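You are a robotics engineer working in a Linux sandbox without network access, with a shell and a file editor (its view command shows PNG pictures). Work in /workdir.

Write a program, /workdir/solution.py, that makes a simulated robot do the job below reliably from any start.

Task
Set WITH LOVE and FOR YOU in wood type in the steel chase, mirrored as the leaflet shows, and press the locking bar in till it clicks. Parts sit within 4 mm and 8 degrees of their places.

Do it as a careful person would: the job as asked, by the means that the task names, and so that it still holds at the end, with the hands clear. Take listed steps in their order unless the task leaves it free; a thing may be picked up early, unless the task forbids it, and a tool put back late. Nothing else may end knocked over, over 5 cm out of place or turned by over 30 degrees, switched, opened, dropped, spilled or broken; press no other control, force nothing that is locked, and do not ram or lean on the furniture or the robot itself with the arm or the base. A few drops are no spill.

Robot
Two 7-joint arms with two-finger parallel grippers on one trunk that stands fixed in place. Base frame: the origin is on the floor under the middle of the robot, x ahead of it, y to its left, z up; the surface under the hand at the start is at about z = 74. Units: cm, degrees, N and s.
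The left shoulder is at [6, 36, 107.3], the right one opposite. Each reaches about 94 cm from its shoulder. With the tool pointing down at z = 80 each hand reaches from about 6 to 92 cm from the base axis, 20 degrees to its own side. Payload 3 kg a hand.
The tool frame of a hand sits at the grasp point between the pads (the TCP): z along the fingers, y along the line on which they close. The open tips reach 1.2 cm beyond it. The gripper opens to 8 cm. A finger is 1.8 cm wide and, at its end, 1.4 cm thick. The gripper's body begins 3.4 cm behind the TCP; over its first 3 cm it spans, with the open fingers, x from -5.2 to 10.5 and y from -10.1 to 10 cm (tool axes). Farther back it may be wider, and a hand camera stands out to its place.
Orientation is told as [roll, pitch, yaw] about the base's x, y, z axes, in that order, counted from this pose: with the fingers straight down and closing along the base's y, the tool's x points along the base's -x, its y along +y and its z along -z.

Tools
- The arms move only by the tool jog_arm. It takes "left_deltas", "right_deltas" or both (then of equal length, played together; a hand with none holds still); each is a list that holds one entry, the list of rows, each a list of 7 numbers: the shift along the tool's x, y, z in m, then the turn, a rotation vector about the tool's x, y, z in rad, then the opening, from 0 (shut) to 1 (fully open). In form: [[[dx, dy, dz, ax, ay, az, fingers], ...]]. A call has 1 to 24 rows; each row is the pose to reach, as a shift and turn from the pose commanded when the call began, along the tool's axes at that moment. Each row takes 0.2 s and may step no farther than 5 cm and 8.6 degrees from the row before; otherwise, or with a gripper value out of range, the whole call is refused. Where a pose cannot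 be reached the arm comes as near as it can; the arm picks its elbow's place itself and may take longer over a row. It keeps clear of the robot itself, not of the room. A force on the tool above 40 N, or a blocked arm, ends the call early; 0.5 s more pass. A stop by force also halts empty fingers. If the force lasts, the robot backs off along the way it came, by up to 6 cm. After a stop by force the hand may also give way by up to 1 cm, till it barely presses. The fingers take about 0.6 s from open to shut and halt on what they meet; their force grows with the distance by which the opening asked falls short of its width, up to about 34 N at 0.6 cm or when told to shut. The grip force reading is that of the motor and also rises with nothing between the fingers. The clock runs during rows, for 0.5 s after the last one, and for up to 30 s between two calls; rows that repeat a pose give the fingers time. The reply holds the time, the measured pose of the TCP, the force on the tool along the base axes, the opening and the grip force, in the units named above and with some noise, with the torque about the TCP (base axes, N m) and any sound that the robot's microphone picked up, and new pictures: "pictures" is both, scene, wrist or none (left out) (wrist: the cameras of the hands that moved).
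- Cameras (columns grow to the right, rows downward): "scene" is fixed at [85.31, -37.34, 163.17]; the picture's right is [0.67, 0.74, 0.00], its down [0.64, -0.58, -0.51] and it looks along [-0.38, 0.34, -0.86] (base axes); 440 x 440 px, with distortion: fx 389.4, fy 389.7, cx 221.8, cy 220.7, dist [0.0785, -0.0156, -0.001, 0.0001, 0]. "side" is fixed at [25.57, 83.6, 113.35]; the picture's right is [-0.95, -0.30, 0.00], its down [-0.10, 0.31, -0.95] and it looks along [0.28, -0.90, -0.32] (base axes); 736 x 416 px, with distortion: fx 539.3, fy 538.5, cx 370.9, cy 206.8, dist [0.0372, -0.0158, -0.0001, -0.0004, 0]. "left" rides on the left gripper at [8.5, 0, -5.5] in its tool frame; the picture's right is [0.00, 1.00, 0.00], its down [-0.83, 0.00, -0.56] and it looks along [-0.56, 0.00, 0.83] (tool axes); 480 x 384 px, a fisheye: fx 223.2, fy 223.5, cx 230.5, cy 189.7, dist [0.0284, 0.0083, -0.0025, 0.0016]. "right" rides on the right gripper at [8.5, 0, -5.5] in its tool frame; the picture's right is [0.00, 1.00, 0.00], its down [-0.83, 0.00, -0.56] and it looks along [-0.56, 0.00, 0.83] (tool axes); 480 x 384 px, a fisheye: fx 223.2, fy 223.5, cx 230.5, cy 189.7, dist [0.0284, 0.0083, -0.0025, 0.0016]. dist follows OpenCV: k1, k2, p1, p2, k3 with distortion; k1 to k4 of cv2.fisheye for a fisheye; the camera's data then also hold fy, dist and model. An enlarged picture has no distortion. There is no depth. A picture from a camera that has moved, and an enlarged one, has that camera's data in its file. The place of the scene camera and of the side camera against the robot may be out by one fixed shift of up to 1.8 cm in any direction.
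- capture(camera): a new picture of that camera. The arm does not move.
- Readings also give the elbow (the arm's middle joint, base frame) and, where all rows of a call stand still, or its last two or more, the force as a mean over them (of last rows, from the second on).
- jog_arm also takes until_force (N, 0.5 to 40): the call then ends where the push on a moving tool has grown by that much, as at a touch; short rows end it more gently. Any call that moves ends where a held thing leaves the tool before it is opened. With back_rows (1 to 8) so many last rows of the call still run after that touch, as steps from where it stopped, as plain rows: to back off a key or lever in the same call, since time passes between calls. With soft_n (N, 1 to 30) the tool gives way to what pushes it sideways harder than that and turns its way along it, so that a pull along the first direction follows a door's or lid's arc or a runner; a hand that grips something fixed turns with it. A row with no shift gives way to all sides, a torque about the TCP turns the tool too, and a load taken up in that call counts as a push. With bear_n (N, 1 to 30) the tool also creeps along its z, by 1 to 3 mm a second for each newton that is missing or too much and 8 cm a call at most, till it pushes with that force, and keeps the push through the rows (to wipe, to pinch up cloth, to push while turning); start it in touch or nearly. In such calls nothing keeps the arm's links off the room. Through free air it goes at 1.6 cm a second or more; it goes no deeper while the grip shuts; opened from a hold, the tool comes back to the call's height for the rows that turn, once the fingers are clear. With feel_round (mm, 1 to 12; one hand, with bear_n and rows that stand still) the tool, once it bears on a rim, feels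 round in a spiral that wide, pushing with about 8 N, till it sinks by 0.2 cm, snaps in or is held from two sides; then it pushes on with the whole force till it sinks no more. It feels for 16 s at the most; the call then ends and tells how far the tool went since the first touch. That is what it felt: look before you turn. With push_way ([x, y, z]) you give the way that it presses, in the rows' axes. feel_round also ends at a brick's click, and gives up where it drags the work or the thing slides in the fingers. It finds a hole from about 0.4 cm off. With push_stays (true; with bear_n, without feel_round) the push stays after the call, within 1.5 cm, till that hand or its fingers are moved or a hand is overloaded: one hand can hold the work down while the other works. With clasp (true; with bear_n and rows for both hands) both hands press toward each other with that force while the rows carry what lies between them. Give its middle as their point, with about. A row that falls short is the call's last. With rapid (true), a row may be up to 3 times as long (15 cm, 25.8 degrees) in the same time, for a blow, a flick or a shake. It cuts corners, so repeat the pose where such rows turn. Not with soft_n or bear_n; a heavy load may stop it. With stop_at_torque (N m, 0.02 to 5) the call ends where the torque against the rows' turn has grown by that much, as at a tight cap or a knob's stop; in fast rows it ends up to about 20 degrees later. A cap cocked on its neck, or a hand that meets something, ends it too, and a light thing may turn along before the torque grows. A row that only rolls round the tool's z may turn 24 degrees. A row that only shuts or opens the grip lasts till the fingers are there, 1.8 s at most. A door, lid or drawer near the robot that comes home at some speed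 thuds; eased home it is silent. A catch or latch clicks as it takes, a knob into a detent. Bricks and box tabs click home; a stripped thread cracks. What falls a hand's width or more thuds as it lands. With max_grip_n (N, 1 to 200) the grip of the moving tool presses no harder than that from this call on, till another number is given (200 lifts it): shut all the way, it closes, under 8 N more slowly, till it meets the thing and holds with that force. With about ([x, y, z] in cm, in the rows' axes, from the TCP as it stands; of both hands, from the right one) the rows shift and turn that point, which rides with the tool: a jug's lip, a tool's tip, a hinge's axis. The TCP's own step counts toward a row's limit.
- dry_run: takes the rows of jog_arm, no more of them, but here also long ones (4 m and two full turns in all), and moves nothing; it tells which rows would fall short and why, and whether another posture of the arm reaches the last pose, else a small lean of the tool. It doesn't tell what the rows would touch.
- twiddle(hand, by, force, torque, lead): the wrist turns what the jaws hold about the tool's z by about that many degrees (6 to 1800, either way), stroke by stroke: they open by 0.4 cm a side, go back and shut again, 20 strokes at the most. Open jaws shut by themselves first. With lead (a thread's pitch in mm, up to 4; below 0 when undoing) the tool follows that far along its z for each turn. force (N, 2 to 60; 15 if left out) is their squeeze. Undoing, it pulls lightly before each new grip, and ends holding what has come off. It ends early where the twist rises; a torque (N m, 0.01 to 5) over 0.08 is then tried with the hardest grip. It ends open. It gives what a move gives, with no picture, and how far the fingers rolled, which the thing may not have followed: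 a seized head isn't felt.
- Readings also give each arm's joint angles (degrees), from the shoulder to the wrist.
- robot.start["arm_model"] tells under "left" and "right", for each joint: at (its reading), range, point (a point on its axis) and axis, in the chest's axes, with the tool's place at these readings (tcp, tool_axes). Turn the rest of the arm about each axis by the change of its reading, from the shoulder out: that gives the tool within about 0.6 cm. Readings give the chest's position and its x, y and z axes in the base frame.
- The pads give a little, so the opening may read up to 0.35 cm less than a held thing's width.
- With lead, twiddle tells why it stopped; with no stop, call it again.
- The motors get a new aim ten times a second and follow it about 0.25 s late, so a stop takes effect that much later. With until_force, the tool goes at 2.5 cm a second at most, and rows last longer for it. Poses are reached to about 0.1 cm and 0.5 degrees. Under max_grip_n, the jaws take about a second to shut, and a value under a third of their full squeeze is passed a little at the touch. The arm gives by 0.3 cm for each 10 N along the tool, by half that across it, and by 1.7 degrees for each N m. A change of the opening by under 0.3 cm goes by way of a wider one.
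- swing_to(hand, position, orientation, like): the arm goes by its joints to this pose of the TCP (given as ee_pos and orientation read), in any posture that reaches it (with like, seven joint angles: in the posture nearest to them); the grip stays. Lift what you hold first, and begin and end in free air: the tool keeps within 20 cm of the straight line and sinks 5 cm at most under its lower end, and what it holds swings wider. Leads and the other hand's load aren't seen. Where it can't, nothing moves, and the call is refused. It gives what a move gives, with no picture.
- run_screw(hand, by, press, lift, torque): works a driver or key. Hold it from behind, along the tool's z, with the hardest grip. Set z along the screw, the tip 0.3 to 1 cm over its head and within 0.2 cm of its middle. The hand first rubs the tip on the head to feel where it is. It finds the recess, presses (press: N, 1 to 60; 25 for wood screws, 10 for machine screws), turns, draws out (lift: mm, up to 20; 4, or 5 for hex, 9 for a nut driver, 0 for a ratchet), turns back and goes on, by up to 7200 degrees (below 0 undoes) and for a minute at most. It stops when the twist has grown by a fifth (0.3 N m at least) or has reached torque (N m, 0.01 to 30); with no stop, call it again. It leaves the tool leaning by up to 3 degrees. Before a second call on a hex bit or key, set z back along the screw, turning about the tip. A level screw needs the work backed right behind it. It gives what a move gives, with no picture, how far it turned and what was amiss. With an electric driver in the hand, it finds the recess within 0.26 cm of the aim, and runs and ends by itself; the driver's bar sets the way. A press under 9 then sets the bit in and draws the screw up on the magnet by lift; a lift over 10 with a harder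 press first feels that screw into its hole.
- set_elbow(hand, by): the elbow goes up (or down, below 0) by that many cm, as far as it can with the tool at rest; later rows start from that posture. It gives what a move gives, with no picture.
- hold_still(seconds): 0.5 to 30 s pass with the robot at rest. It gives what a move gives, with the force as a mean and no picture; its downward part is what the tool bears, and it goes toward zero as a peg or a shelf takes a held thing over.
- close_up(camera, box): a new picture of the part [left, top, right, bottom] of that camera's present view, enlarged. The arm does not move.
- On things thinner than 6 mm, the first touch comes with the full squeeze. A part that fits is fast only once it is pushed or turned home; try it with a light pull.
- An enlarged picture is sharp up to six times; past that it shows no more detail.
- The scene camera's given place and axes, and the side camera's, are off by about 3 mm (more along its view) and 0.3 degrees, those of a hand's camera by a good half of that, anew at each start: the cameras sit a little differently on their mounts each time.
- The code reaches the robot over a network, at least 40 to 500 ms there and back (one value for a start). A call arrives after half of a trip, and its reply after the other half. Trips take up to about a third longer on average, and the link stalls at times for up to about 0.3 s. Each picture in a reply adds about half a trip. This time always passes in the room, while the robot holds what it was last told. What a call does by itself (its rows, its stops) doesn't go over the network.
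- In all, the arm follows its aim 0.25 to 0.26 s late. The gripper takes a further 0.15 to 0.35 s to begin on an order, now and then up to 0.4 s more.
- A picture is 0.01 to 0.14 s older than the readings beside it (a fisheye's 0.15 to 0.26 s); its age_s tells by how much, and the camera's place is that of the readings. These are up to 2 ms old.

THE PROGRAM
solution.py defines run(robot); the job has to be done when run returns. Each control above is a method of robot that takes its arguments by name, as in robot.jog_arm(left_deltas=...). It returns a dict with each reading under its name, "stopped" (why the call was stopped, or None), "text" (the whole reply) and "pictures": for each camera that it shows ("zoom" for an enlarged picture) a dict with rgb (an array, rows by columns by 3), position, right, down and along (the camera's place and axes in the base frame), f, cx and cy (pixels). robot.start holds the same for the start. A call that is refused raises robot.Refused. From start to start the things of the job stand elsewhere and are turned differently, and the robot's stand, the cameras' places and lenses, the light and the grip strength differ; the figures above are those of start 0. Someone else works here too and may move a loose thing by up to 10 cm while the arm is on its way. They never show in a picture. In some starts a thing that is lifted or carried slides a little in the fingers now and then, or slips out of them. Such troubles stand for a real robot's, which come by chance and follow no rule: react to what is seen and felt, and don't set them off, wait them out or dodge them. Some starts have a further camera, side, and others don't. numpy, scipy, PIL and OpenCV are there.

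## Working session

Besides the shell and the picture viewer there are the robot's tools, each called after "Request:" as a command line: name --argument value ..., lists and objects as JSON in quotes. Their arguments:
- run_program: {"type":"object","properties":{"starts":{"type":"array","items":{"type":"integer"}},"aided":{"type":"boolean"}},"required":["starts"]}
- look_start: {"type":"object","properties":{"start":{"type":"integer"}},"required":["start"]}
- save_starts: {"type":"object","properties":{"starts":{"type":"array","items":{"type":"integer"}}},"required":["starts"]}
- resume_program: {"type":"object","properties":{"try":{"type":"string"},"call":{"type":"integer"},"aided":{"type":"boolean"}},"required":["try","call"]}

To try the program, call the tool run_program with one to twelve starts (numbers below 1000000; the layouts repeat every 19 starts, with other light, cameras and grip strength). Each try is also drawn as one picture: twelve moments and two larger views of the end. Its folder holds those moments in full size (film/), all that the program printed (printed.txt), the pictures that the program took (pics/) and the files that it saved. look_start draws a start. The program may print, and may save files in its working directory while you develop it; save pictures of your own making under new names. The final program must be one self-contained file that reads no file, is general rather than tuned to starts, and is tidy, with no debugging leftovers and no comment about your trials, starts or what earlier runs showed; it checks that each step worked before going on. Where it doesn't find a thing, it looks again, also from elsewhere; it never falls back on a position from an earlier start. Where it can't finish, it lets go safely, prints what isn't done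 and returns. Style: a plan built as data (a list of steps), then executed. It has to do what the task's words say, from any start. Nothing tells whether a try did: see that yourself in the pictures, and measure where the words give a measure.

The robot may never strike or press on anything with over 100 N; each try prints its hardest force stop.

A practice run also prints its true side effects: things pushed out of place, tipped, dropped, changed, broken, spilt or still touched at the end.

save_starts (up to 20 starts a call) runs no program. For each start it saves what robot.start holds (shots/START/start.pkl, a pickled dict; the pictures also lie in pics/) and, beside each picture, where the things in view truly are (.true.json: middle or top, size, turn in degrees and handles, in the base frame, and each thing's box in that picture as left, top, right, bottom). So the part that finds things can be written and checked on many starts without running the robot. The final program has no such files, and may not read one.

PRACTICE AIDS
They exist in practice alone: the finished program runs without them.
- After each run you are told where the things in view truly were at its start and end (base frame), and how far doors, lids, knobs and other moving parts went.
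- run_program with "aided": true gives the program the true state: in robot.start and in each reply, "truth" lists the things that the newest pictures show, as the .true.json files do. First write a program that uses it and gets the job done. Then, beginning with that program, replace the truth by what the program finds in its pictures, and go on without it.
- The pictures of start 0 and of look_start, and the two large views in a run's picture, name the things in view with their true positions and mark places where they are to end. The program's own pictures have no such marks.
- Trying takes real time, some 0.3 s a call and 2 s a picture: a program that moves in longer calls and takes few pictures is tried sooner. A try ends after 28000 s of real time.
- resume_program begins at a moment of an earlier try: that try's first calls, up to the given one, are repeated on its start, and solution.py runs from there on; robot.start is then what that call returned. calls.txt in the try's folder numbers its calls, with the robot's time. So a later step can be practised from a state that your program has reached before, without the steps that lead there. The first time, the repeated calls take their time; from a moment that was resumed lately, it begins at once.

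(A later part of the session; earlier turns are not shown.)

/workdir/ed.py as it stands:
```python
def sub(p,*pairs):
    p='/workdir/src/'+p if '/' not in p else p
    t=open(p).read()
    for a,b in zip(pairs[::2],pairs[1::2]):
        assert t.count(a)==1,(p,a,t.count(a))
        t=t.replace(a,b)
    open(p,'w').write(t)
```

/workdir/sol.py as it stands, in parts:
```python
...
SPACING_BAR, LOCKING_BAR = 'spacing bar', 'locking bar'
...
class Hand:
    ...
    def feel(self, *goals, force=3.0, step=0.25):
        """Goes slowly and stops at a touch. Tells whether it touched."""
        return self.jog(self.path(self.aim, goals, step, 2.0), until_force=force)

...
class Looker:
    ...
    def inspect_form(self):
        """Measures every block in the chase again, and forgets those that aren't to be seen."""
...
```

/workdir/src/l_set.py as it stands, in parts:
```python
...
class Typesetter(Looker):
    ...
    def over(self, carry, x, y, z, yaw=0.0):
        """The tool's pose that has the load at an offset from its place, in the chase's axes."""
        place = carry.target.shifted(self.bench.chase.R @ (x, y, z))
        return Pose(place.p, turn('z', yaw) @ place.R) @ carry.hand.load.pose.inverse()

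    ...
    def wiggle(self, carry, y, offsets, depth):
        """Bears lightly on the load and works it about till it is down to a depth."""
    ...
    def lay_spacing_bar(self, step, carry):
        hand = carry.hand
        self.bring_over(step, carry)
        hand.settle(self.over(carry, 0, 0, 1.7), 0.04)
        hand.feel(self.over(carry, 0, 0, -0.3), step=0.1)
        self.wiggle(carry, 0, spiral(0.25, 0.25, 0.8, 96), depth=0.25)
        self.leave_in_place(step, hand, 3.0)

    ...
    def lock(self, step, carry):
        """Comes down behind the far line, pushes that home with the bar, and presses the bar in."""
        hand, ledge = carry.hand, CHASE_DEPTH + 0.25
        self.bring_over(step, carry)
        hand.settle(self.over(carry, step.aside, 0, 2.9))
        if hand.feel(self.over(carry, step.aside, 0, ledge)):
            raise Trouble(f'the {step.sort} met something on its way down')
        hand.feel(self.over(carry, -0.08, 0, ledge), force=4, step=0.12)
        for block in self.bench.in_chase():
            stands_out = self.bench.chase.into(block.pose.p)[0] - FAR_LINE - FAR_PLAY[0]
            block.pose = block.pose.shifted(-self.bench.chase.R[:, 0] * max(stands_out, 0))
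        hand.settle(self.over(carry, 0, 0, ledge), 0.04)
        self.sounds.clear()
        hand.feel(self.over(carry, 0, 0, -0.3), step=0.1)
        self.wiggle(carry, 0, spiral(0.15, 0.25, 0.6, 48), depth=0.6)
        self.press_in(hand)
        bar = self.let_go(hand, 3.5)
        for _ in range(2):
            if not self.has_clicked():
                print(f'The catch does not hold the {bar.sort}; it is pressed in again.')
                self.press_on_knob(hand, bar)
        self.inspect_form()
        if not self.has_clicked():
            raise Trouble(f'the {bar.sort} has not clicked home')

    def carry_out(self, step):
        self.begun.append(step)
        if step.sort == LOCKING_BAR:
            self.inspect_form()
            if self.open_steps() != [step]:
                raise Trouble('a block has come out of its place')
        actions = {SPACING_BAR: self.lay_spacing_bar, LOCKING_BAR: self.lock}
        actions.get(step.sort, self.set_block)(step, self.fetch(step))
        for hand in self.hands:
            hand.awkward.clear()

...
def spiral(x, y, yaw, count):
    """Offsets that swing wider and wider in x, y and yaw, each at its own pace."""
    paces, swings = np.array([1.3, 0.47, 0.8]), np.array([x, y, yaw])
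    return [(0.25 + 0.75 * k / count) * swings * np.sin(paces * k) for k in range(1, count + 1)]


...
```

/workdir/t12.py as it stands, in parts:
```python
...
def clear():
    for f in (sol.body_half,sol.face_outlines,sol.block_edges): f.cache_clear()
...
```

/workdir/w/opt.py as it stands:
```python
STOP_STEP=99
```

```bash
cd /workdir; cat > w/e.py <<'EOF'
from ed import sub
sub('l_set.py', '''        self.sounds.clear()
        hand.feel(self.over(carry, 0, 0, -0.3), step=0.1)
        self.wiggle(carry, 0, spiral(0.15''', '''        hand.feel(self.over(carry, 0, 0, -0.3), step=0.1)
        self.wiggle(carry, 0, spiral(0.15''', '''        if step.sort == LOCKING_BAR:
            self.inspect_form()
''', '''        if step.sort == LOCKING_BAR:
            self.sounds.clear()
            self.inspect_form()
''')
EOF
PYTHONPATH=. python3 w/e.py; export OMP_NUM_THREADS=1; python3 build.py; python3 build.py dbg.py w/opt.py; python3 mock.py 012_start6 2>&1 | tail -3; cat build.py; cat src/d_chase.py src/f_bench.py
```

```text
012_start6 [] sim 814 cpu 3 over type, detours [0, 6]
import sys,glob
parts=sorted(glob.glob('/workdir/src/[a-z]*_*.py'))
txt=''.join(open(p).read() for p in parts)
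open('/workdir/sol.py','w').write(txt)
extra=''.join('\n\n'+open(f).read() for f in sys.argv[1:] if f!='final')
if sys.argv[1:]: open('/workdir/solution.py','w').write(txt+extra)


# ---------------------------------------------------------------- the chase

@functools.cache
def chase_edges():
    (ix, iy), rows = CHASE_INSIDE, []
    ox, oy = CHASE_INSIDE + CHASE_WALL
    floor, x, y = -CHASE_DEPTH * UP, np.eye(3)[0], np.eye(3)[1]
    for s in (1, -1):
        rows += edge((s * ox, -oy, 0), (s * ox, oy, 0), s * x, (UP, -s * x), 0.6)
        rows += edge((-ox, s * oy, 0), (ox, s * oy, 0), s * y, (UP, -s * y), 0.3)
        inner = [((s * ix, 1 - iy, 0), (s * ix, iy - 1, 0), -s * x, 0.6),
                 ((0.7 - ix, s * iy, 0), (NOTCH_X - NOTCH_HALF, s * iy, 0), -s * y, 0.3),
                 ((NOTCH_X + NOTCH_HALF, s * iy, 0), (ix - 0.7, s * iy, 0), -s * y, 0.3)]
        for start, end, out, spacing in inner:
            rows += edge(start, end, out, (UP, -out), spacing)
            rows += edge(start + floor, end + floor, out, (UP, out), spacing)
    return np.array(rows, float)


def spot_chase(view, z):
    """A rough pose of the chase, a dark frame of known size, or None."""
    step = 0.25
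    grid = level_grid((55, 0), (34, 40), z - MAT_BELOW / 2, step)
    light = np.log(view.sample(view.rgb, grid).mean(axis=2, dtype=np.float32) + 10)
    window = level_grid((0, 0), (10, 13), 0, step)
    best, pose = 0.4, None
    for yaw in range(-30, 31, 3):
        local = np.abs(window @ turn('z', yaw))[..., :2]
        off_wall = np.max(local - CHASE_INSIDE - CHASE_WALL / 2, axis=-1)
        pattern = np.where(np.abs(off_wall) < CHASE_WALL / 2, -3.0, 1.0 * (np.abs(off_wall) < 2.4))
        scores = cv2.matchTemplate(light, pattern.astype(np.float32), cv2.TM_CCOEFF_NORMED)
        if scores.max() > best:
            corner = np.array(np.unravel_index(scores.argmax(), scores.shape))
            middle = tuple(corner + np.array(window.shape[:2]) // 2)
            best, pose = scores.max(), Pose(grid[middle] + UP * MAT_BELOW / 2, turn('z', yaw))
    return pose


def open_edges(view, chase, things):
    """The edges of the chase that none of these things hides in a view."""
    edges = chase_edges()
    return edges[view.sample(view.cover(things, 3), chase.out(edges[None, :, 0]))[0] == 0]


def shows_chase(view, chase, things):
    """Whether a view has a fair part of the chase's edges where they should be."""
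    edges = open_edges(view, chase, things)
    gaps = probe(view, 'dark', chase, edges, 0.5)[2]
    return np.sum(np.abs(gaps) < 0.15) >= 0.25 * len(outline_points(view, chase, edges)[0])


def align_chase(views, chase, things):
    """Shifts the chase to where the pictures have the most contrast across its edges."""
    shifts, contrast = level_grid((0, 0), (1.6, 1.6), 0, 0.2).reshape(-1, 3), 0
    for view in views:
        points, across = outline_points(view, chase, open_edges(view, chase, things))
        if len(points):
            sides = [shifts[:, None] + points + by * across for by in (-0.25, 0.25)]
            on_wall, off_wall = (view.sample(view.map('dark'), side).clip(-1) for side in sides)
            is_bare = sum(view.sample(view.map('coloured'), side) for side in sides) < 0.5
            contrast += np.sum(is_bare * np.clip(on_wall - off_wall, -0.5, 0.5), axis=1)
    return chase.shifted(shifts[np.argmax(contrast)]) if np.any(contrast) else chase


def fit_chase(views, chase, things, calibrate=False):
    """Fits the chase's pose, and if asked the errors of the cameras' mounts, to its edges.

    Gives the pose and the typical distance of the edges from where the model has them."""
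    eyes = list({id(view.eye): view.eye for view in views}.values()) if calibrate else []
    for reach in (0.5, 0.4, 0.3, 0.2, 0.12, 0.1, 0.1):
        rows, gaps = [], []
        for view in views:
            edges = open_edges(view, chase, things)
            points, across, found = probe(view, 'dark', chase, edges, reach)
            camera = view.pose
            own = -motion_rows(camera.into(points), across @ camera.R, 0)
            rows.append(np.hstack([motion_rows(points, across, chase.p)]
                                  + [own * (eye is view.eye) for eye in eyes]))
            gaps.append(found)
        rows, gaps = np.vstack(rows), np.concatenate(gaps)
        spread = [1, 1, 1e-4, 1e-5, 1e-5, 0.1]
        spread += [0.2, 0.2, 0.3, 0.003, 0.003, 0.003] * len(eyes)
        errors = [np.r_[eye.error.p, to_rotvec(eye.error.R)] for eye in eyes]
        pull = -np.concatenate([np.zeros(6), *errors])
        step = robust_solve(rows, gaps, np.diag(1 / np.array(spread)), pull / spread, reach / 6)
        chase = moved(chase, step)
        for eye, part in zip(eyes, step[6:].reshape(-1, 6)):
            eye.error = eye.error @ Pose(part[:3], from_rotvec(part[3:]))
    return chase, np.median(np.abs(gaps)) if len(gaps) > 25 else np.inf


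def mat_colour(view, chase):
    """The log colour of the mat round the chase."""
    grid = level_grid(chase.p[:2] - (2, 0), CHASE_INSIDE + (7, 10), chase.p[2] - MAT_BELOW, 0.5)
    clear = np.any(np.abs(chase.into(grid))[..., :2] > CHASE_INSIDE + 3, axis=-1) & view.shows(grid)
    logs = np.log(view.sample(cv2.blur(view.rgb.astype(np.float32), (3, 3)), grid)[clear] + 6)
    brightness = logs.mean(axis=1, keepdims=True)
    return np.median(logs - brightness, axis=0) + np.median(brightness)


# ---------------------------------------------------------------- the mat, the leaflet, the bars

@dataclass(eq=False)
class Slab:
    """A box that stays where it is."""
    pose: Pose
    half: np.ndarray

    def boxes(self):
        return [(self.pose, self.half)]


def box_distance(points, pose, half):
    """How far points are from a box; below zero inside it."""
    over = np.abs(pose.into(points)) - half
    return np.linalg.norm(np.maximum(over, 0), axis=-1) + np.minimum(over.max(axis=-1), 0)


def chase_walls(chase):
    slabs, (ix, iy) = [], CHASE_INSIDE
    for s in (1, -1):
        for middle, half in (((s * (ix + CHASE_WALL / 2), 0), (CHASE_WALL / 2, iy + CHASE_WALL)),
                             ((0, s * (iy + CHASE_WALL / 2)), (ix, CHASE_WALL / 2))):
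            slabs.append(Slab(chase @ Pose(np.array([*middle, -1.0])), np.array([*half, 1.0])))
    return slabs + [Slab(chase @ Pose(-UP * (CHASE_DEPTH + 1)), np.array([ix, iy, 1.0]))]


def find_mat_and_table(views, chase):
    """Outward from the chase it gets light where the mat ends, and dark where the table does."""
    local = level_grid((0, 0), (40, 70), -TABLE_BELOW, 0.25)
    grid, off_chase = chase.out(local), np.max(np.abs(local[..., :2]) - CHASE_INSIDE, axis=-1)
    levels = seen_share(views, grid, lambda view: view.sample(
        view.map('dark') * (view.map('wood') - 1), grid))
    dull = np.median(levels[(off_chase > 3) & (off_chase < 5)])
    light = levels > (dull + np.median(levels[levels > 1.2 * dull])) / 2
    mat, table = np.zeros((2, 2, 3)) + [(0, 0, -TABLE_BELOW), (0, 0, -MAT_BELOW)]
    for k, (end, way) in itertools.product((0, 1), enumerate((-1, 1))):
        band = np.abs(local[..., 1 - k].mean(k)) < (25, 15)[k]
        places = local[..., k].mean(1 - k) * way
        shares = light.compress(band, 1 - k).mean(1 - k)
        rim = places[(places > CHASE_INSIDE[k] + 3) & (shares > 0.35)].min(initial=40)
        mat[end, k] = way * rim
        table[end, k] = way * places[(places > rim + 2) & (shares < 0.1)].min(initial=70)
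    table[0, 2], table[1] = -50, (50, table[1, 1], 50)  # the leaflet hides the far edge
    mat, table = ((chase @ Pose((low + high) / 2), (high - low) / 2) for low, high in (mat, table))
    mat = fit_box(views, 'dark', *mat, (1.5, 1.0, 0.5), resting(chase.p[2] - TABLE_BELOW, 1e-3),
                  np.array([1, 1, 0]))
    return Slab(*mat), Slab(*table)


def find_leaflet(views, chase):
    """The leaflet leans back behind the chase: the plane on which its pictures agree."""
    def plane(back, yaw, lean):
        return Pose(chase.p + (back, 0, -TABLE_BELOW), turn('z', yaw) @ turn('y', lean - 90))

    def strokes(view, points, blur):
        """The upright strokes of the print, and where the view shows them."""
        shade = cv2.GaussianBlur(view.sample(view.map('dark'), points), (0, 0), blur)
        shown = morph(view.shows(points), cv2.MORPH_ERODE, 5)
        slope = np.gradient(shade, axis=1)
        return np.sign(slope) * np.sqrt(np.maximum(np.abs(slope) - 0.02, 0)), shown

    def likeness(guess, sheet, blur):
        layers = [strokes(view, plane(*guess).out(sheet), blur) for view in views]
        pairs = [(a * both, b * both) for (a, one), (b, other) in itertools.combinations(layers, 2)
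                 for both in [one & other]]
        return sum(a * b for a, b in pairs), sum(a * a + b * b for a, b in pairs) / 2

    def misfit(guess, blur):
        shared, whole = likeness(guess, middle_part, blur)
        return -shared.sum() / (whole.sum() + 1)

    middle_part = level_grid((16, 0), (14, 18), 0, 0.6)
    guesses = itertools.product(np.arange(8, 30, 1.0), (-8, 0, 8), range(10, 55, 5))
    best = min((minimize(misfit, guess, args=(0.7,), method='Nelder-Mead', options={
        'initial_simplex': guess + np.vstack([np.zeros(3), np.diag([1, 3, 3])]), 'xatol': 0.05})
        for guess in sorted(guesses, key=lambda guess: misfit(guess, 1.5))[:4]),
        key=lambda result: result.fun)
    if best.fun > -0.5:
        return None
    sheet = level_grid((16, 0), (14, 50), 0, 0.5)
    shared, whole = (part.sum(axis=0) for part in likeness(best.x, sheet, 0.7))
    printed = np.convolve(2 * shared - whole, np.ones(int(4 * LEAFLET_HALF[1]) - 7), 'same')
    middle = sheet[0, printed > 0.98 * printed.max(), 1].mean()
    return Slab(plane(*best.x) @ Pose(np.array([LEAFLET_HALF[0], middle, 0.3 - LEAFLET_HALF[2]])),
                LEAFLET_HALF)


@dataclass(eq=False)
class Bar:
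    """Its frame: origin in the middle of its body, x along it, z up."""
    sort: str
    pose: Pose
    rivals, stagings, most_misfit = (), 0, 0.45

    @property
    def material(self):
        return BARS[self.sort][0]

    @property
    def half(self):
        return np.array(BARS[self.sort][1]) / 2

    @property
    def upright(self):
        return self.pose.R[2, 2] > 0.8

    def boxes(self):
        knob = [(self.pose @ Pose(UP * (self.half[2] + KNOB_HEIGHT / 2)),
                 np.array([KNOB_WIDTH, KNOB_WIDTH, KNOB_HEIGHT]) / 2)]
        return [(self.pose, self.half)] + knob * (self.sort == LOCKING_BAR)

    def outlines(self):
        """Where its colour may end: round its body or, if the sides gleam, round its top."""
        body, up = box_edges(self.half), nearest_axis(np.eye(3), self.pose.R[2])
        top = body[body[:, 3] @ up == 1]
        top[:, 4] = up
        return body, top

    def roll_shown(self, views):
        """The turn about its length that takes its knob to where these views show it."""
        def score(roll):
            knob = level_grid((0, 0), (0.4, 0.4), KNOB_MIDDLE, 0.4) @ turn('x', roll).T
            grid = self.pose.out(knob)
            return seen_share(views, grid, lambda view: view.sample(view.map('brass'), grid)).mean()

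        return max((0, 90, -90, 45, -45), key=lambda roll: score(roll) - 0.15 * bool(roll))

    def fitted(self, views, reaches, prior=None):
        poses = (fit_box(views, self.material, self.pose, self.half, reaches, prior, edges=edges)[0]
                 for edges in self.outlines())
        return min((replace(self, pose=pose) for pose in poses), key=lambda bar: bar.misfit(views))

    def count_met(self, views, edges, slack):
        """At how many points of these edges its colour ends, and how many the views show."""
        met = shown = 0
        for view in views:
            gaps = probe(view, self.material, self.pose, edges, 0.4)[2]
            met += np.sum(np.abs(gaps) < slack + 0.7 / view.sharpness(self.pose.p))
            shown += len(outline_points(view, self.pose, edges)[0])
        return met, shown

    def misfit(self, views):
        """The share of its outline that isn't where its colour ends, plus 1 if an end isn't."""
        whole = [self.count_met(views, edges, 0.08) for edges in self.outlines()]
        ends = [[self.count_met(views, edges[edges[:, 0, 0] == end], 0.22)
                 for edges in self.outlines()] for end in (self.half[0], -self.half[0])]
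        lacks_end = any(all(shown > 3 and met < 0.3 * shown for met, shown in end) for end in ends)
        return 1 - max(met / max(shown, 30) for met, shown in whole) + lacks_end


def spot_bar(sort, views, grid):
    """The bar of this sort, roughly, if it lies among the points of a grid."""
    material, (length, width, _) = BARS[sort]
    share = seen_share(views, grid, lambda view: view.sample(view.map(material), grid))
    step = grid[1, 0, 0] - grid[0, 0, 0]
    for part in sorted(patches(morph(share > 0.55, cv2.MORPH_CLOSE, int(3 / step)), grid),
                       key=len, reverse=True):
        middle, sides, angle = cv2.minAreaRect(part[:, :2].astype(np.float32))
        if 0.75 * length < max(sides) < 1.2 * length and min(sides) < 2.5 * width:
            yaw = angle if sides[0] > sides[1] else angle + 90
            return Bar(sort, Pose(np.array([*middle, np.median(part[:, 2])]), turn('z', yaw)))
    return None
```

```bash
cd /workdir; cat src/g_type.py src/i_bench.py
```

```text
# ---------------------------------------------------------------- the wood type

# A block's frame: origin in the middle of its body, y toward the letter's top, z out of its face.
BLOCK_DEPTH, BODY_HEIGHT, SPACE_HEIGHT, RELIEF = 2.5, 2.12, 2.0, 0.18
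SPACE, HEART = 'space', 'heart'
HALF_TURN_ALIKE = ('H', 'I', 'O', 'S', SPACE)


def both_sides(*right_half):
    return [*right_half, *((-x, y) for x, y in reversed(right_half) if x)]


# Each sort's width and the outlines of its face as it prints, in tenths of a mm.
SORTS = {
    SPACE: (139, []),
    HEART: (209, [both_sides((0, 58), (14, 76), (39, 86), (71, 80), (89, 55), (88, 20), (71, -8),
                             (28, -48), (0, -82))]),
    'A': (239, [both_sides((66, 103), (101, -103), (32, -103), (22, -69)),
                both_sides((0, 70), (24, -40))]),
    'E': (189, [[(-75, 103), (71, 103), (71, 67), (-4, 67), (-4, 21), (68, 21), (68, -13),
                 (-4, -13), (-4, -67), (75, -67), (75, -103), (-75, -103)]]),
    'F': (189, [[(-75, 103), (75, 103), (75, 67), (0, 67), (0, 27), (71, 27), (71, -8), (0, -8),
                 (0, -103), (-75, -103)]]),
    'H': (219, [both_sides((20, 27), (20, 103), (91, 103), (91, -103), (20, -103), (20, -8))]),
    'I': (129, [both_sides((36, 103), (36, -103))]),
    'L': (189, [[(-76, 103), (-4, 103), (-4, -70), (76, -70), (76, -103), (-76, -103)]]),
    'O': (219, [both_sides((31, 103), (78, 88), (92, 58), (92, -58), (78, -88), (31, -103)),
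                both_sides((0, 75), (20, 58), (20, -58), (0, -75))]),
    'R': (209, [[(-87, 103), (53, 103), (86, 79), (85, 30), (64, 7), (81, -17), (81, -103),
                 (17, -103), (17, -7), (-16, -7), (-16, -103), (-87, -103)],
                [(-16, 72), (22, 66), (22, 27), (-16, 22)]]),
    'S': (199, [[(-49, 101), (42, 101), (79, 73), (76, 43), (22, 46), (0, 75), (-24, 46), (73, -8),
                 (86, -55), (53, -102), (-44, -102), (-81, -75), (-83, -30), (-23, -33), (-2, -80),
                 (27, -41), (-74, 23), (-87, 67)]]),
    'T': (199, [both_sides((82, 103), (82, 67), (36, 67), (36, -103))]),
    'U': (219, [both_sides((0, -74), (20, -57), (20, 103), (92, 103), (92, -55), (77, -90),
                           (31, -102))]),
    'V': (219, [both_sides((0, -45), (28, 103), (92, 103), (50, -103))]),
    'W': (319, [both_sides((30, 103), (54, -33), (77, 103), (141, 103), (104, -103), (21, -103),
                           (0, 3))]),
    'Y': (209, [both_sides((0, 28), (22, 103), (87, 103), (34, -29), (32, -103))]),
}
QUARTER_TURNS = Rotation.create_group('O').as_matrix().round()


@functools.cache
def body_half(sort):
    return np.array([SORTS[sort][0] / 100, BLOCK_DEPTH,
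                     SPACE_HEIGHT if sort == SPACE else BODY_HEIGHT]) / 2


@functools.cache
def face_outlines(sort):
    """The mirrored outlines at the foot of the relief, each with the wood to its right."""
    loops = []
    for k, outline in enumerate(SORTS[sort][1]):
        loop = np.array([(-x / 100, y / 100, body_half(sort)[2]) for x, y in outline])
        anticlockwise = np.cross(loop, np.roll(loop, -1, axis=0))[:, 2].sum() > 0
        loops.append(loop if anticlockwise == (k == 0) else loop[::-1])
    return loops


@functools.cache
def block_edges(sort):
    """Where the wood ends: at the body's outline and against the relief."""
    rows = list(box_edges(body_half(sort)))
    for loop in face_outlines(sort):
        for start, end in zip(loop, np.roll(loop, -1, axis=0)):
            inward = np.cross(UP, unit(end - start))
            rows += edge(start, end, inward, (UP, -inward), 0.35, 0.15)
            rows += edge(start + UP * RELIEF, end + UP * RELIEF, inward, (UP, inward), 0.35, 0.15)
    return np.array(rows, float)


@dataclass(eq=False)
class Block:
    sort: str
    pose: Pose
    rivals: tuple = ()  # other guesses at it that the pictures don't rule out
    is_studied: bool = False
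    stagings: int = 0   # how often it has been put down in the open
    material, most_misfit = 'wood', 0.2

    @property
    def half(self):
        return body_half(self.sort)

    @property
    def upright(self):
        return self.pose.R[2, 2] > 0.8

    def boxes(self):
        relief = UP * RELIEF / 2 * (self.sort != SPACE)
        return [(self.pose @ Pose(relief), self.half + relief)]

    def labels(self, view):
        """A picture of it: 1 where wood shows, 2 where the relief does."""
        image = np.zeros(view.size[::-1], np.uint8)
        behind = self.pose.into(view.pose.p)[2] < self.half[2]
        if not behind:
            view.paint_solid(image, self.pose.out(box_corners(self.half)), 1)
        for rise in np.linspace(0, RELIEF, 3):
            view.paint(image, [self.pose.out(loop + UP * rise)
                               for loop in face_outlines(self.sort)], 2)
        if behind:
            view.paint_solid(image, self.pose.out(box_corners(self.half)), 1)
        return image

    def gain(self, views):
        """The area, in square cm, in which these cutouts bear it out, less where they don't."""
        total = 0.0
        for view in views:
            labels = self.labels(view) * view.usable
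            total += (2 * view.map('wood')[labels == 1] - 1).sum()
            total += (view.map('red' if self.sort == HEART else 'ink')[labels == 2] - 0.5).sum()
        face_down = self.sort != SPACE and self.pose.R[2, 2] < -0.8  # it looks like a space
        return total / CUT_SCALE ** 2 - 0.5 * face_down

    def misfit(self, views):
        """The share of wrong pixels in it and in a band round it."""
        wrong = area = 0
        for view in views:
            labels = self.labels(view)
            counted = (cv2.dilate(labels, np.ones((9, 9))) > 0) & view.usable
            wrong += np.sum(((view.map('wood') > 0.5) != (labels == 1)) & counted)
            area += np.sum((labels > 0) & view.usable)
        return wrong / area if area > 2 * CUT_SCALE ** 2 else 1.0

    def is_misread(self, views):
        """Whether these cutouts clearly show another sort, or this one another way up."""
        return any(not same_way_up(guess, self) and guess.gain(views) > self.gain(views) + 0.3
                   for guess in read_box(views, self.pose, self.half))

    def fitted(self, views, reaches, prior=None):
        pose, _ = fit_box(views, 'wood', self.pose, self.half, reaches, prior,
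                          edges=block_edges(self.sort))
        return replace(self, pose=pose)


def same_way_up(a, b):
    """Whether two guesses at one block come to the same, given the sort's symmetry."""
    cosines = np.sum(a.pose.R * b.pose.R, axis=0)
    if a.sort == SPACE:
        cosines = np.abs(cosines)
    elif a.sort in HALF_TURN_ALIKE:
        cosines[:2] = np.abs(cosines[:2])
    return a.sort == b.sort and cosines.min() > 0.8


def cutouts(views, point, others):
    """The sharpest part round a point from each standpoint, with the other things masked."""
    best, around = {}, point + box_corners(np.ones(3))
    for view in views:
        shown, standpoint = view.shows(around).sum(), tuple(view.given.p.round())
        sharpness = min(view.sharpness(point), CUT_SCALE)
        if shown >= 5 and sharpness > 16 and shown * sharpness > best.get(standpoint, (0,))[0]:
            best[standpoint] = shown * sharpness, view
    parts = [Cutout(view, point, 3.3) for _, view in list(best.values())[-5:]]
    for part in parts:
        part.usable &= part.cover(others) == 0
    return parts


def box_gain(views, pose, half):
    """The area of wood that a box covers in these cutouts, less that of the ground."""
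    gain = 0.0
    for view in views:
        wood = view.map('wood')
        ground = 1 - np.maximum(wood, view.map('face'))
        gain += (wood - ground)[(view.cover([Slab(pose, half)], 0) > 0) & view.usable].sum()
    return gain


def guess_box(views, seed, tilted):
    """The box of about a block's size that best fits the wood round a seed on the floor."""
    shapes = [(yaw, np.full(3, 1.1)) for yaw in range(0, 90, 30)]
    shapes += [(yaw, np.array([1.5, 1.1, 1.1])) for yaw in range(15, 180, 45)]
    tilts = [(22, way) for way in range(0, 360, 90)] if tilted else [(0, 0)]
    boxes = []
    for (yaw, half), (tilt, way) in itertools.product(shapes, tilts):
        pose = Pose(seed + UP * (1.4 if tilt else 1.1),
                    turn('z', yaw + way) @ turn('x', tilt) @ turn('z', -way))
        box = fit_box(views, 'wood', pose, half, (0.9, 0.7),
                      None if tilt else resting(seed[2], 0.07), 0.3)
        boxes.append(fit_box(views, 'wood', *box, (0.5, 0.3, 0.2), None, 0.2))
    return max(boxes, key=lambda box: box_gain(views, *box))


def read_box(views, pose, half):
    """Guesses at which sort a box is and which way up, with the best for each side as its face."""
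    guesses = [Block(sort, Pose(pose.p, pose.R @ axes)) for sort in SORTS for axes in QUARTER_TURNS
               if np.abs(np.abs(axes) @ body_half(sort) - half).max() < 0.25
               and (sort != SPACE or (pose.R @ axes)[2, 2] > -0.5)]
    best = []
    for guess in sorted(guesses, key=lambda guess: -guess.gain(views)):
        new_side = all(guess.pose.R[:, 2] @ other.pose.R[:, 2] < 0.8 for other in best)
        if new_side or len(best) < 6 and not any(same_way_up(guess, other) for other in best):
            best.append(guess)
    return [guess.fitted(views, (0.25, 0.15, 0.1)) for guess in best]


def identify(views, seed):
    """The block that stands at a seed on the floor, or None if none fits these cutouts."""
    if len(views) < 2:
        return None
    ranked = []
    for tilted in (False, True):
        ranked += [(guess.gain(views), guess)
                   for guess in read_box(views, *guess_box(views, seed, tilted))]
        ranked.sort(key=lambda pair: -pair[0])
        if ranked and ranked[0][1].misfit(views) < 0.09:
            break
    if not ranked or ranked[0][1].misfit(views) > 0.2:
        return None
    top, best = ranked[0]
    return replace(best, rivals=tuple(guess for gain, guess in ranked
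                                      if gain > top - 0.25 and not same_way_up(guess, best)))


def block_votes(views, grid, shown, known):
    """How much each point of a grid looks like the inside of a block that isn't known yet."""
    solid, fresh = [], []
    for view in views:
        taken, wood = view.cover(known), view.map('wood')
        filled = cv2.morphologyEx(np.maximum(wood, taken), cv2.MORPH_CLOSE, np.ones((3, 3)))
        solid.append(view.sample(np.maximum(filled, view.map('face')), grid))
        fresh.append(view.sample(wood * (1 - taken), grid))
    count = shown.sum(0)
    votes = np.where(shown, solid, 1).min(0) * (shown * fresh).sum(0) / np.maximum(count, 1)
    return cv2.GaussianBlur(votes * (count >= 2), (0, 0), 2)


# ---------------------------------------------------------------- what is known of the bench

@dataclass
class Bench:
    chase: Pose
    leaflet: Slab
    mat: Slab = None
    table: Slab = None
    things: list = field(default_factory=list)  # the blocks and bars that have been made out
    lumps: list = field(default_factory=list)   # wood that hasn't

    def fixtures(self):
        table = Slab(self.chase @ Pose(-UP * (TABLE_BELOW + 5)), np.array([90, 90, 5.0]))
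        return [table, *chase_walls(self.chase), *filter(None, [self.mat])]

    def others(self, thing):
        return [other for other in self.things if other is not thing]

    def in_chase(self):
        """The things that lie in or on the chase."""
        return [thing for thing in self.things if np.all(
            np.abs(self.chase.into(thing.pose.p))[:2] < CHASE_INSIDE + CHASE_WALL + 0.4)]

    def move_chase(self, chase):
        """Takes note that the chase has moved, with what is in it."""
        for thing in self.in_chase():
            thing.pose = chase @ self.chase.inverse() @ thing.pose
        self.chase = chase

    def floor(self, points):
        """The height of the chase's bed, the mat or the table, whichever is under each point."""
        in_chase = np.all(np.abs(self.chase.into(points))[..., :2] < CHASE_INSIDE, axis=-1)
        on_mat = np.all(np.abs(self.mat.pose.into(points))[..., :2] < self.mat.half[:2], axis=-1)
        below = np.select([in_chase, on_mat], [CHASE_DEPTH, MAT_BELOW], TABLE_BELOW)
        return self.chase.p[2] - below

    def margin(self, points):
        """How far inside the table's edge each point is."""
        return -box_distance(points, self.table.pose, self.table.half)

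    def room(self, points, but=None, most=2.0):
        """How near points come to anything but one thing, counted up to most."""
        least = min(most, box_distance(points, self.leaflet.pose, self.leaflet.half).min())
        low = points[points[:, 2] < self.chase.p[2] + 3 + most]
        if len(low):
            middle, radius = (low.min(0) + low.max(0)) / 2, np.linalg.norm(np.ptp(low, axis=0)) / 2
            for thing in self.fixtures() + self.others(but) + self.lumps:
                for pose, half in thing.boxes():
                    if np.linalg.norm(pose.p - middle) < radius + np.linalg.norm(half) + least:
                        least = min(least, box_distance(low, pose, half).min())
        return least

    def grid(self, centre=None, half=(25, 58)):
        """Points a little over the floor, round a centre or all over the work area."""
        centre = self.chase.out((-2, 0, 0)) if centre is None else centre
        grid = level_grid(centre[:2], half, 0, 0.25)
        grid[..., 2] = (self.floor(grid) if self.mat else self.chase.p[2] - MAT_BELOW) + 0.6
        return grid

    def is_seated(self, thing):
        """Whether a thing is a block that stands on the bed of the chase."""
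        at = self.chase.into(thing.pose.p)
        return (thing.sort in SORTS and np.all(np.abs(at[:2]) < CHASE_INSIDE)
                and thing.pose.R[2, 2] > 0.98 and at[2] - thing.half[2] < -0.1)

    def prior(self, thing):
        """Where a thing lies flat its height is that of the floor; else it is about as it was."""
        pose, slopes = thing.pose, np.abs(thing.pose.R[2])
        height = thing.half[slopes.argmax()]
        floor = self.floor(pose.out(box_corners(0.7 * thing.half))).max()
        if self.is_seated(thing):
            flat = Pose(np.r_[pose.p[:2], self.chase.p[2] - CHASE_DEPTH + height],
                        least_turn(pose.R[:, 2], UP) @ pose.R)
            return near(flat, (0.3, 0.15, 0.005), (0.1, 0.1, 2), self.chase.R)
        if slopes @ thing.half < height + 0.2 and abs(pose.p[2] - height - floor) < 0.25:
            return resting(floor, 0.005)
        if thing.sort in BARS:
            return near(pose, (0.5, 0.5, 0.1), (2, 1, 4), turn('z', heading(pose.R[:, 0])))
        return near(pose, (0.3, 0.3, 0.08), (1, 2, 4))

    def isolate(self, views, thing):
        """What close views show of a block, without what hides it or adjoins it.

        Of a block in the chase only the top counts, since its sides are in deep shade."""
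        if thing.sort in BARS:
            return views
        part, others = Cutout(views[0], thing.pose.p, 3.0), self.others(thing)
        if self.is_seated(thing):
            top = Slab(thing.pose.raised(thing.half[2]), thing.half * (1, 1.15, 0))
            part.usable &= part.cover([top], 0) > 0
            return [part]
        toward = unit((part.pose.p - thing.pose.p) * (1, 1, 0))
        probes = thing.pose.p + np.outer((0.2, -0.2), toward)
        nearer = [other for other in others + chase_walls(self.chase)[:4]
                  if np.subtract(*box_distance(probes, *other.boxes()[0])) < 0.1]
        own = cv2.erode(part.cover([thing], 0), np.ones((7, 7)))
        part.usable &= (part.cover(nearer) == 0) & (part.cover(others) <= own)
        return [part]

    def measure(self, thing, views):
        """Brings a thing's pose up to date from close views. Tells whether they show it."""
        was, tries = thing.pose, [(thing.most_misfit, thing.pose)]
        shifts, reaches = (0,), (0.7, 0.5, 0.3, 0.15, 0.1)
        if self.is_seated(thing):
            shifts, reaches = (0, 0.5, -0.5, 1, -1, 1.5), (0.4, 0.3, 0.15, 0.1)
        for shift in shifts if views else ():
            thing.pose = was.shifted(self.chase.R[:, 0] * shift)
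            thing.pose = thing.fitted(self.isolate(views, thing), reaches, self.prior(thing)).pose
            tries.append((thing.misfit(self.isolate(views, thing)) + 0.02 * abs(shift), thing.pose))
        misfit, thing.pose = min(tries, key=lambda pair: pair[0])
        return misfit < thing.most_misfit

    def shown(self, view, points):
        """Whether these points are over the table and a view shows them, clear of the leaflet."""
        sheet, half = self.leaflet.pose, self.leaflet.half
        lens, ends = sheet.into(view.pose.p), sheet.into(points)
        share = (lens[2] - half[2]) / np.maximum(lens[2] - ends[..., 2:], 1e-6)
        crossing = np.abs(lens + share * (ends - lens))[..., :2]
        hidden = (share[..., 0] < 1) & np.all(crossing < half[:2] + 1, axis=-1)
        if self.table:  # with a margin at its sides, where other furniture may adjoin
            hidden |= self.margin(points + self.chase.R[:, 0] * 3.5) < 3
        return view.shows(points) & ~hidden

    def forget_missing(self, view):
        """Forgets the things that a picture shows to be gone from where they were."""
        for thing in set(self.things) - set(self.in_chase()):
            corners = thing.pose.out(box_corners(thing.half))
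            if self.shown(view, corners).all() and view.sharpness(thing.pose.p) > 6.5:
                own = (view.cover([thing], 0) > 0) & (view.cover(self.others(thing), 0) == 0)
                if own.sum() > 60 and view.map(thing.material)[own].mean() < 0.2:
                    self.things.remove(thing)

    def strange_wood(self, view):
        """Patches of wood in a picture that belong to nothing known, as points in the room."""
        grid = self.grid()
        wood = view.map('wood') * (1 - view.cover(self.things))
        mask = morph((view.sample(wood, grid) > 0.5) & self.shown(view, grid), cv2.MORPH_CLOSE, 5)
        return [part for part in patches(morph(mask, cv2.MORPH_OPEN, 3), grid) if len(part) > 20]

    def lowest_pose(self, bar, roll):
        """How a bar comes to rest where it is: flat, or draped over the edge of the mat."""
        flat = Pose(bar.pose.p * (1, 1, 0), turn('z', heading(bar.pose.R[:, 0])))
        under = level_grid((0, 0), bar.half[:2] - 0.4, 1, 0.1).reshape(-1, 3)
        *slopes, height = linprog(UP, -under, -self.floor(flat.out(under)), bounds=(None, None)).x
        normal = flat.R @ unit(UP - (*slopes, 0))
        return Pose(flat.p + UP * (height + np.abs(turn('x', roll)[2]) @ bar.half),
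                    least_turn(UP, normal) @ flat.R @ turn('x', roll))

    def laid(self, bar, roll, views):
        """A bar fitted to these views with this roll: on the floor, or propped on something."""
        for reaches in ((1.0, 0.7), (0.5, 0.3), (0.3, 0.2)):
            pose = self.lowest_pose(bar, roll)
            axes = pose.R @ turn('x', -roll)
            bar = Bar(bar.sort, pose).fitted(views, reaches,
                                             near(pose, (2, 2, 0.01), (0.2, 0.1, 10), axes))
        propped = bar.fitted(views, (1.0, 0.7, 0.5, 0.3, 0.2),
                             near(bar.pose, (2, 2, 1), (10 if roll % 90 else 0.2, 5, 10), axes))
        is_higher = propped.pose.p[2] > bar.pose.p[2] + 0.3
        return propped if is_higher and propped.misfit(views) < bar.misfit(views) else bar

    def add_bars(self, views):
        for sort in BARS.keys() - {thing.sort for thing in self.things}:
            grid = self.grid()
            bar = spot_bar(sort, views, grid) or spot_bar(sort, views, grid + UP * BODY_HEIGHT)
            if not bar:
                continue
            bar = self.laid(bar, 0, views)
            roll = bar.roll_shown(views) if sort == LOCKING_BAR else 0
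            self.things.append(self.laid(bar, roll, views) if roll else bar)

    def add_blocks(self, wide, sharp, grid):
        """Adds the new blocks that stand on a grid. What can't be made out is kept as a lump."""
        shown = np.array([self.shown(view, grid) for view in wide])
        untried, failed = np.ones(grid.shape[:2]), []
        while True:
            votes = block_votes(wide, grid, shown, self.things) * untried
            if votes.max() < 0.2:
                break
            seed = grid[np.unravel_index(votes.argmax(), votes.shape)] - UP * 0.6
            untried *= np.linalg.norm((grid - seed)[..., :2], axis=-1) > 1.3
            if not self.add_block(sharp, seed):
                failed.append(seed)
        for seed in failed:
            if any(box_distance(seed + UP, *wall.boxes()[0]) < 0.6
                   for wall in chase_walls(self.chase)):
                seed[2] = self.chase.p[2]  # it may lie on top of the wall
            if self.room(seed[None] + UP) > 0.5 and not self.add_block(sharp, seed):
                self.lumps.append(Slab(Pose(seed + UP * 1.4), np.array([1.5, 1.5, 1.4])))

    def add_rider(self, views):
        """Adds a block that lies on top of the type: only there do the views agree so high up."""
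        top = self.chase.p[2] - CHASE_DEPTH + BODY_HEIGHT + RELIEF
        grid = level_grid(self.chase.p[:2], CHASE_INSIDE, top + 2, 0.1)
        shares = [seen_share(views, grid, lambda view: view.sample(view.map(material), grid))
                  for material in ('wood', 'face')]
        votes = cv2.GaussianBlur(np.max(shares, axis=0) ** 4, (0, 0), 6)
        seeds = grid[votes > max(0.25, 0.8 * votes.max())] - 2 * UP
        for seed in seeds[::len(seeds) // 5 + 1]:
            if self.add_block(views, seed):
                self.things[-1].is_studied = True
                return

    def add_block(self, views, seed):
        parts = cutouts(views, seed + UP, self.things)
        block = identify(parts, seed)
        if not block or np.any(np.abs(block.pose.p - seed - UP * 1.3) > (2.5, 2.5, 1.6)):
            return False
        if any(box_distance(block.pose.p, *thing.boxes()[0]) < 0.2 for thing in self.things):
            return False
        self.things.append(block.fitted(parts, (0.15, 0.1), self.prior(block)))
        return True
```

```bash
cd /workdir; python3 build.py final; cp solution.py w/bak/final_032.py; rm -rf w/bak/src_032; cp -r src w/bak/src_032; awk 'length>100' solution.py; grep -n "open(\|pickle\|LOG\|truth" solution.py; python3 -c "import solution; print(len(solution.PLAN))"
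```

```text
20
```

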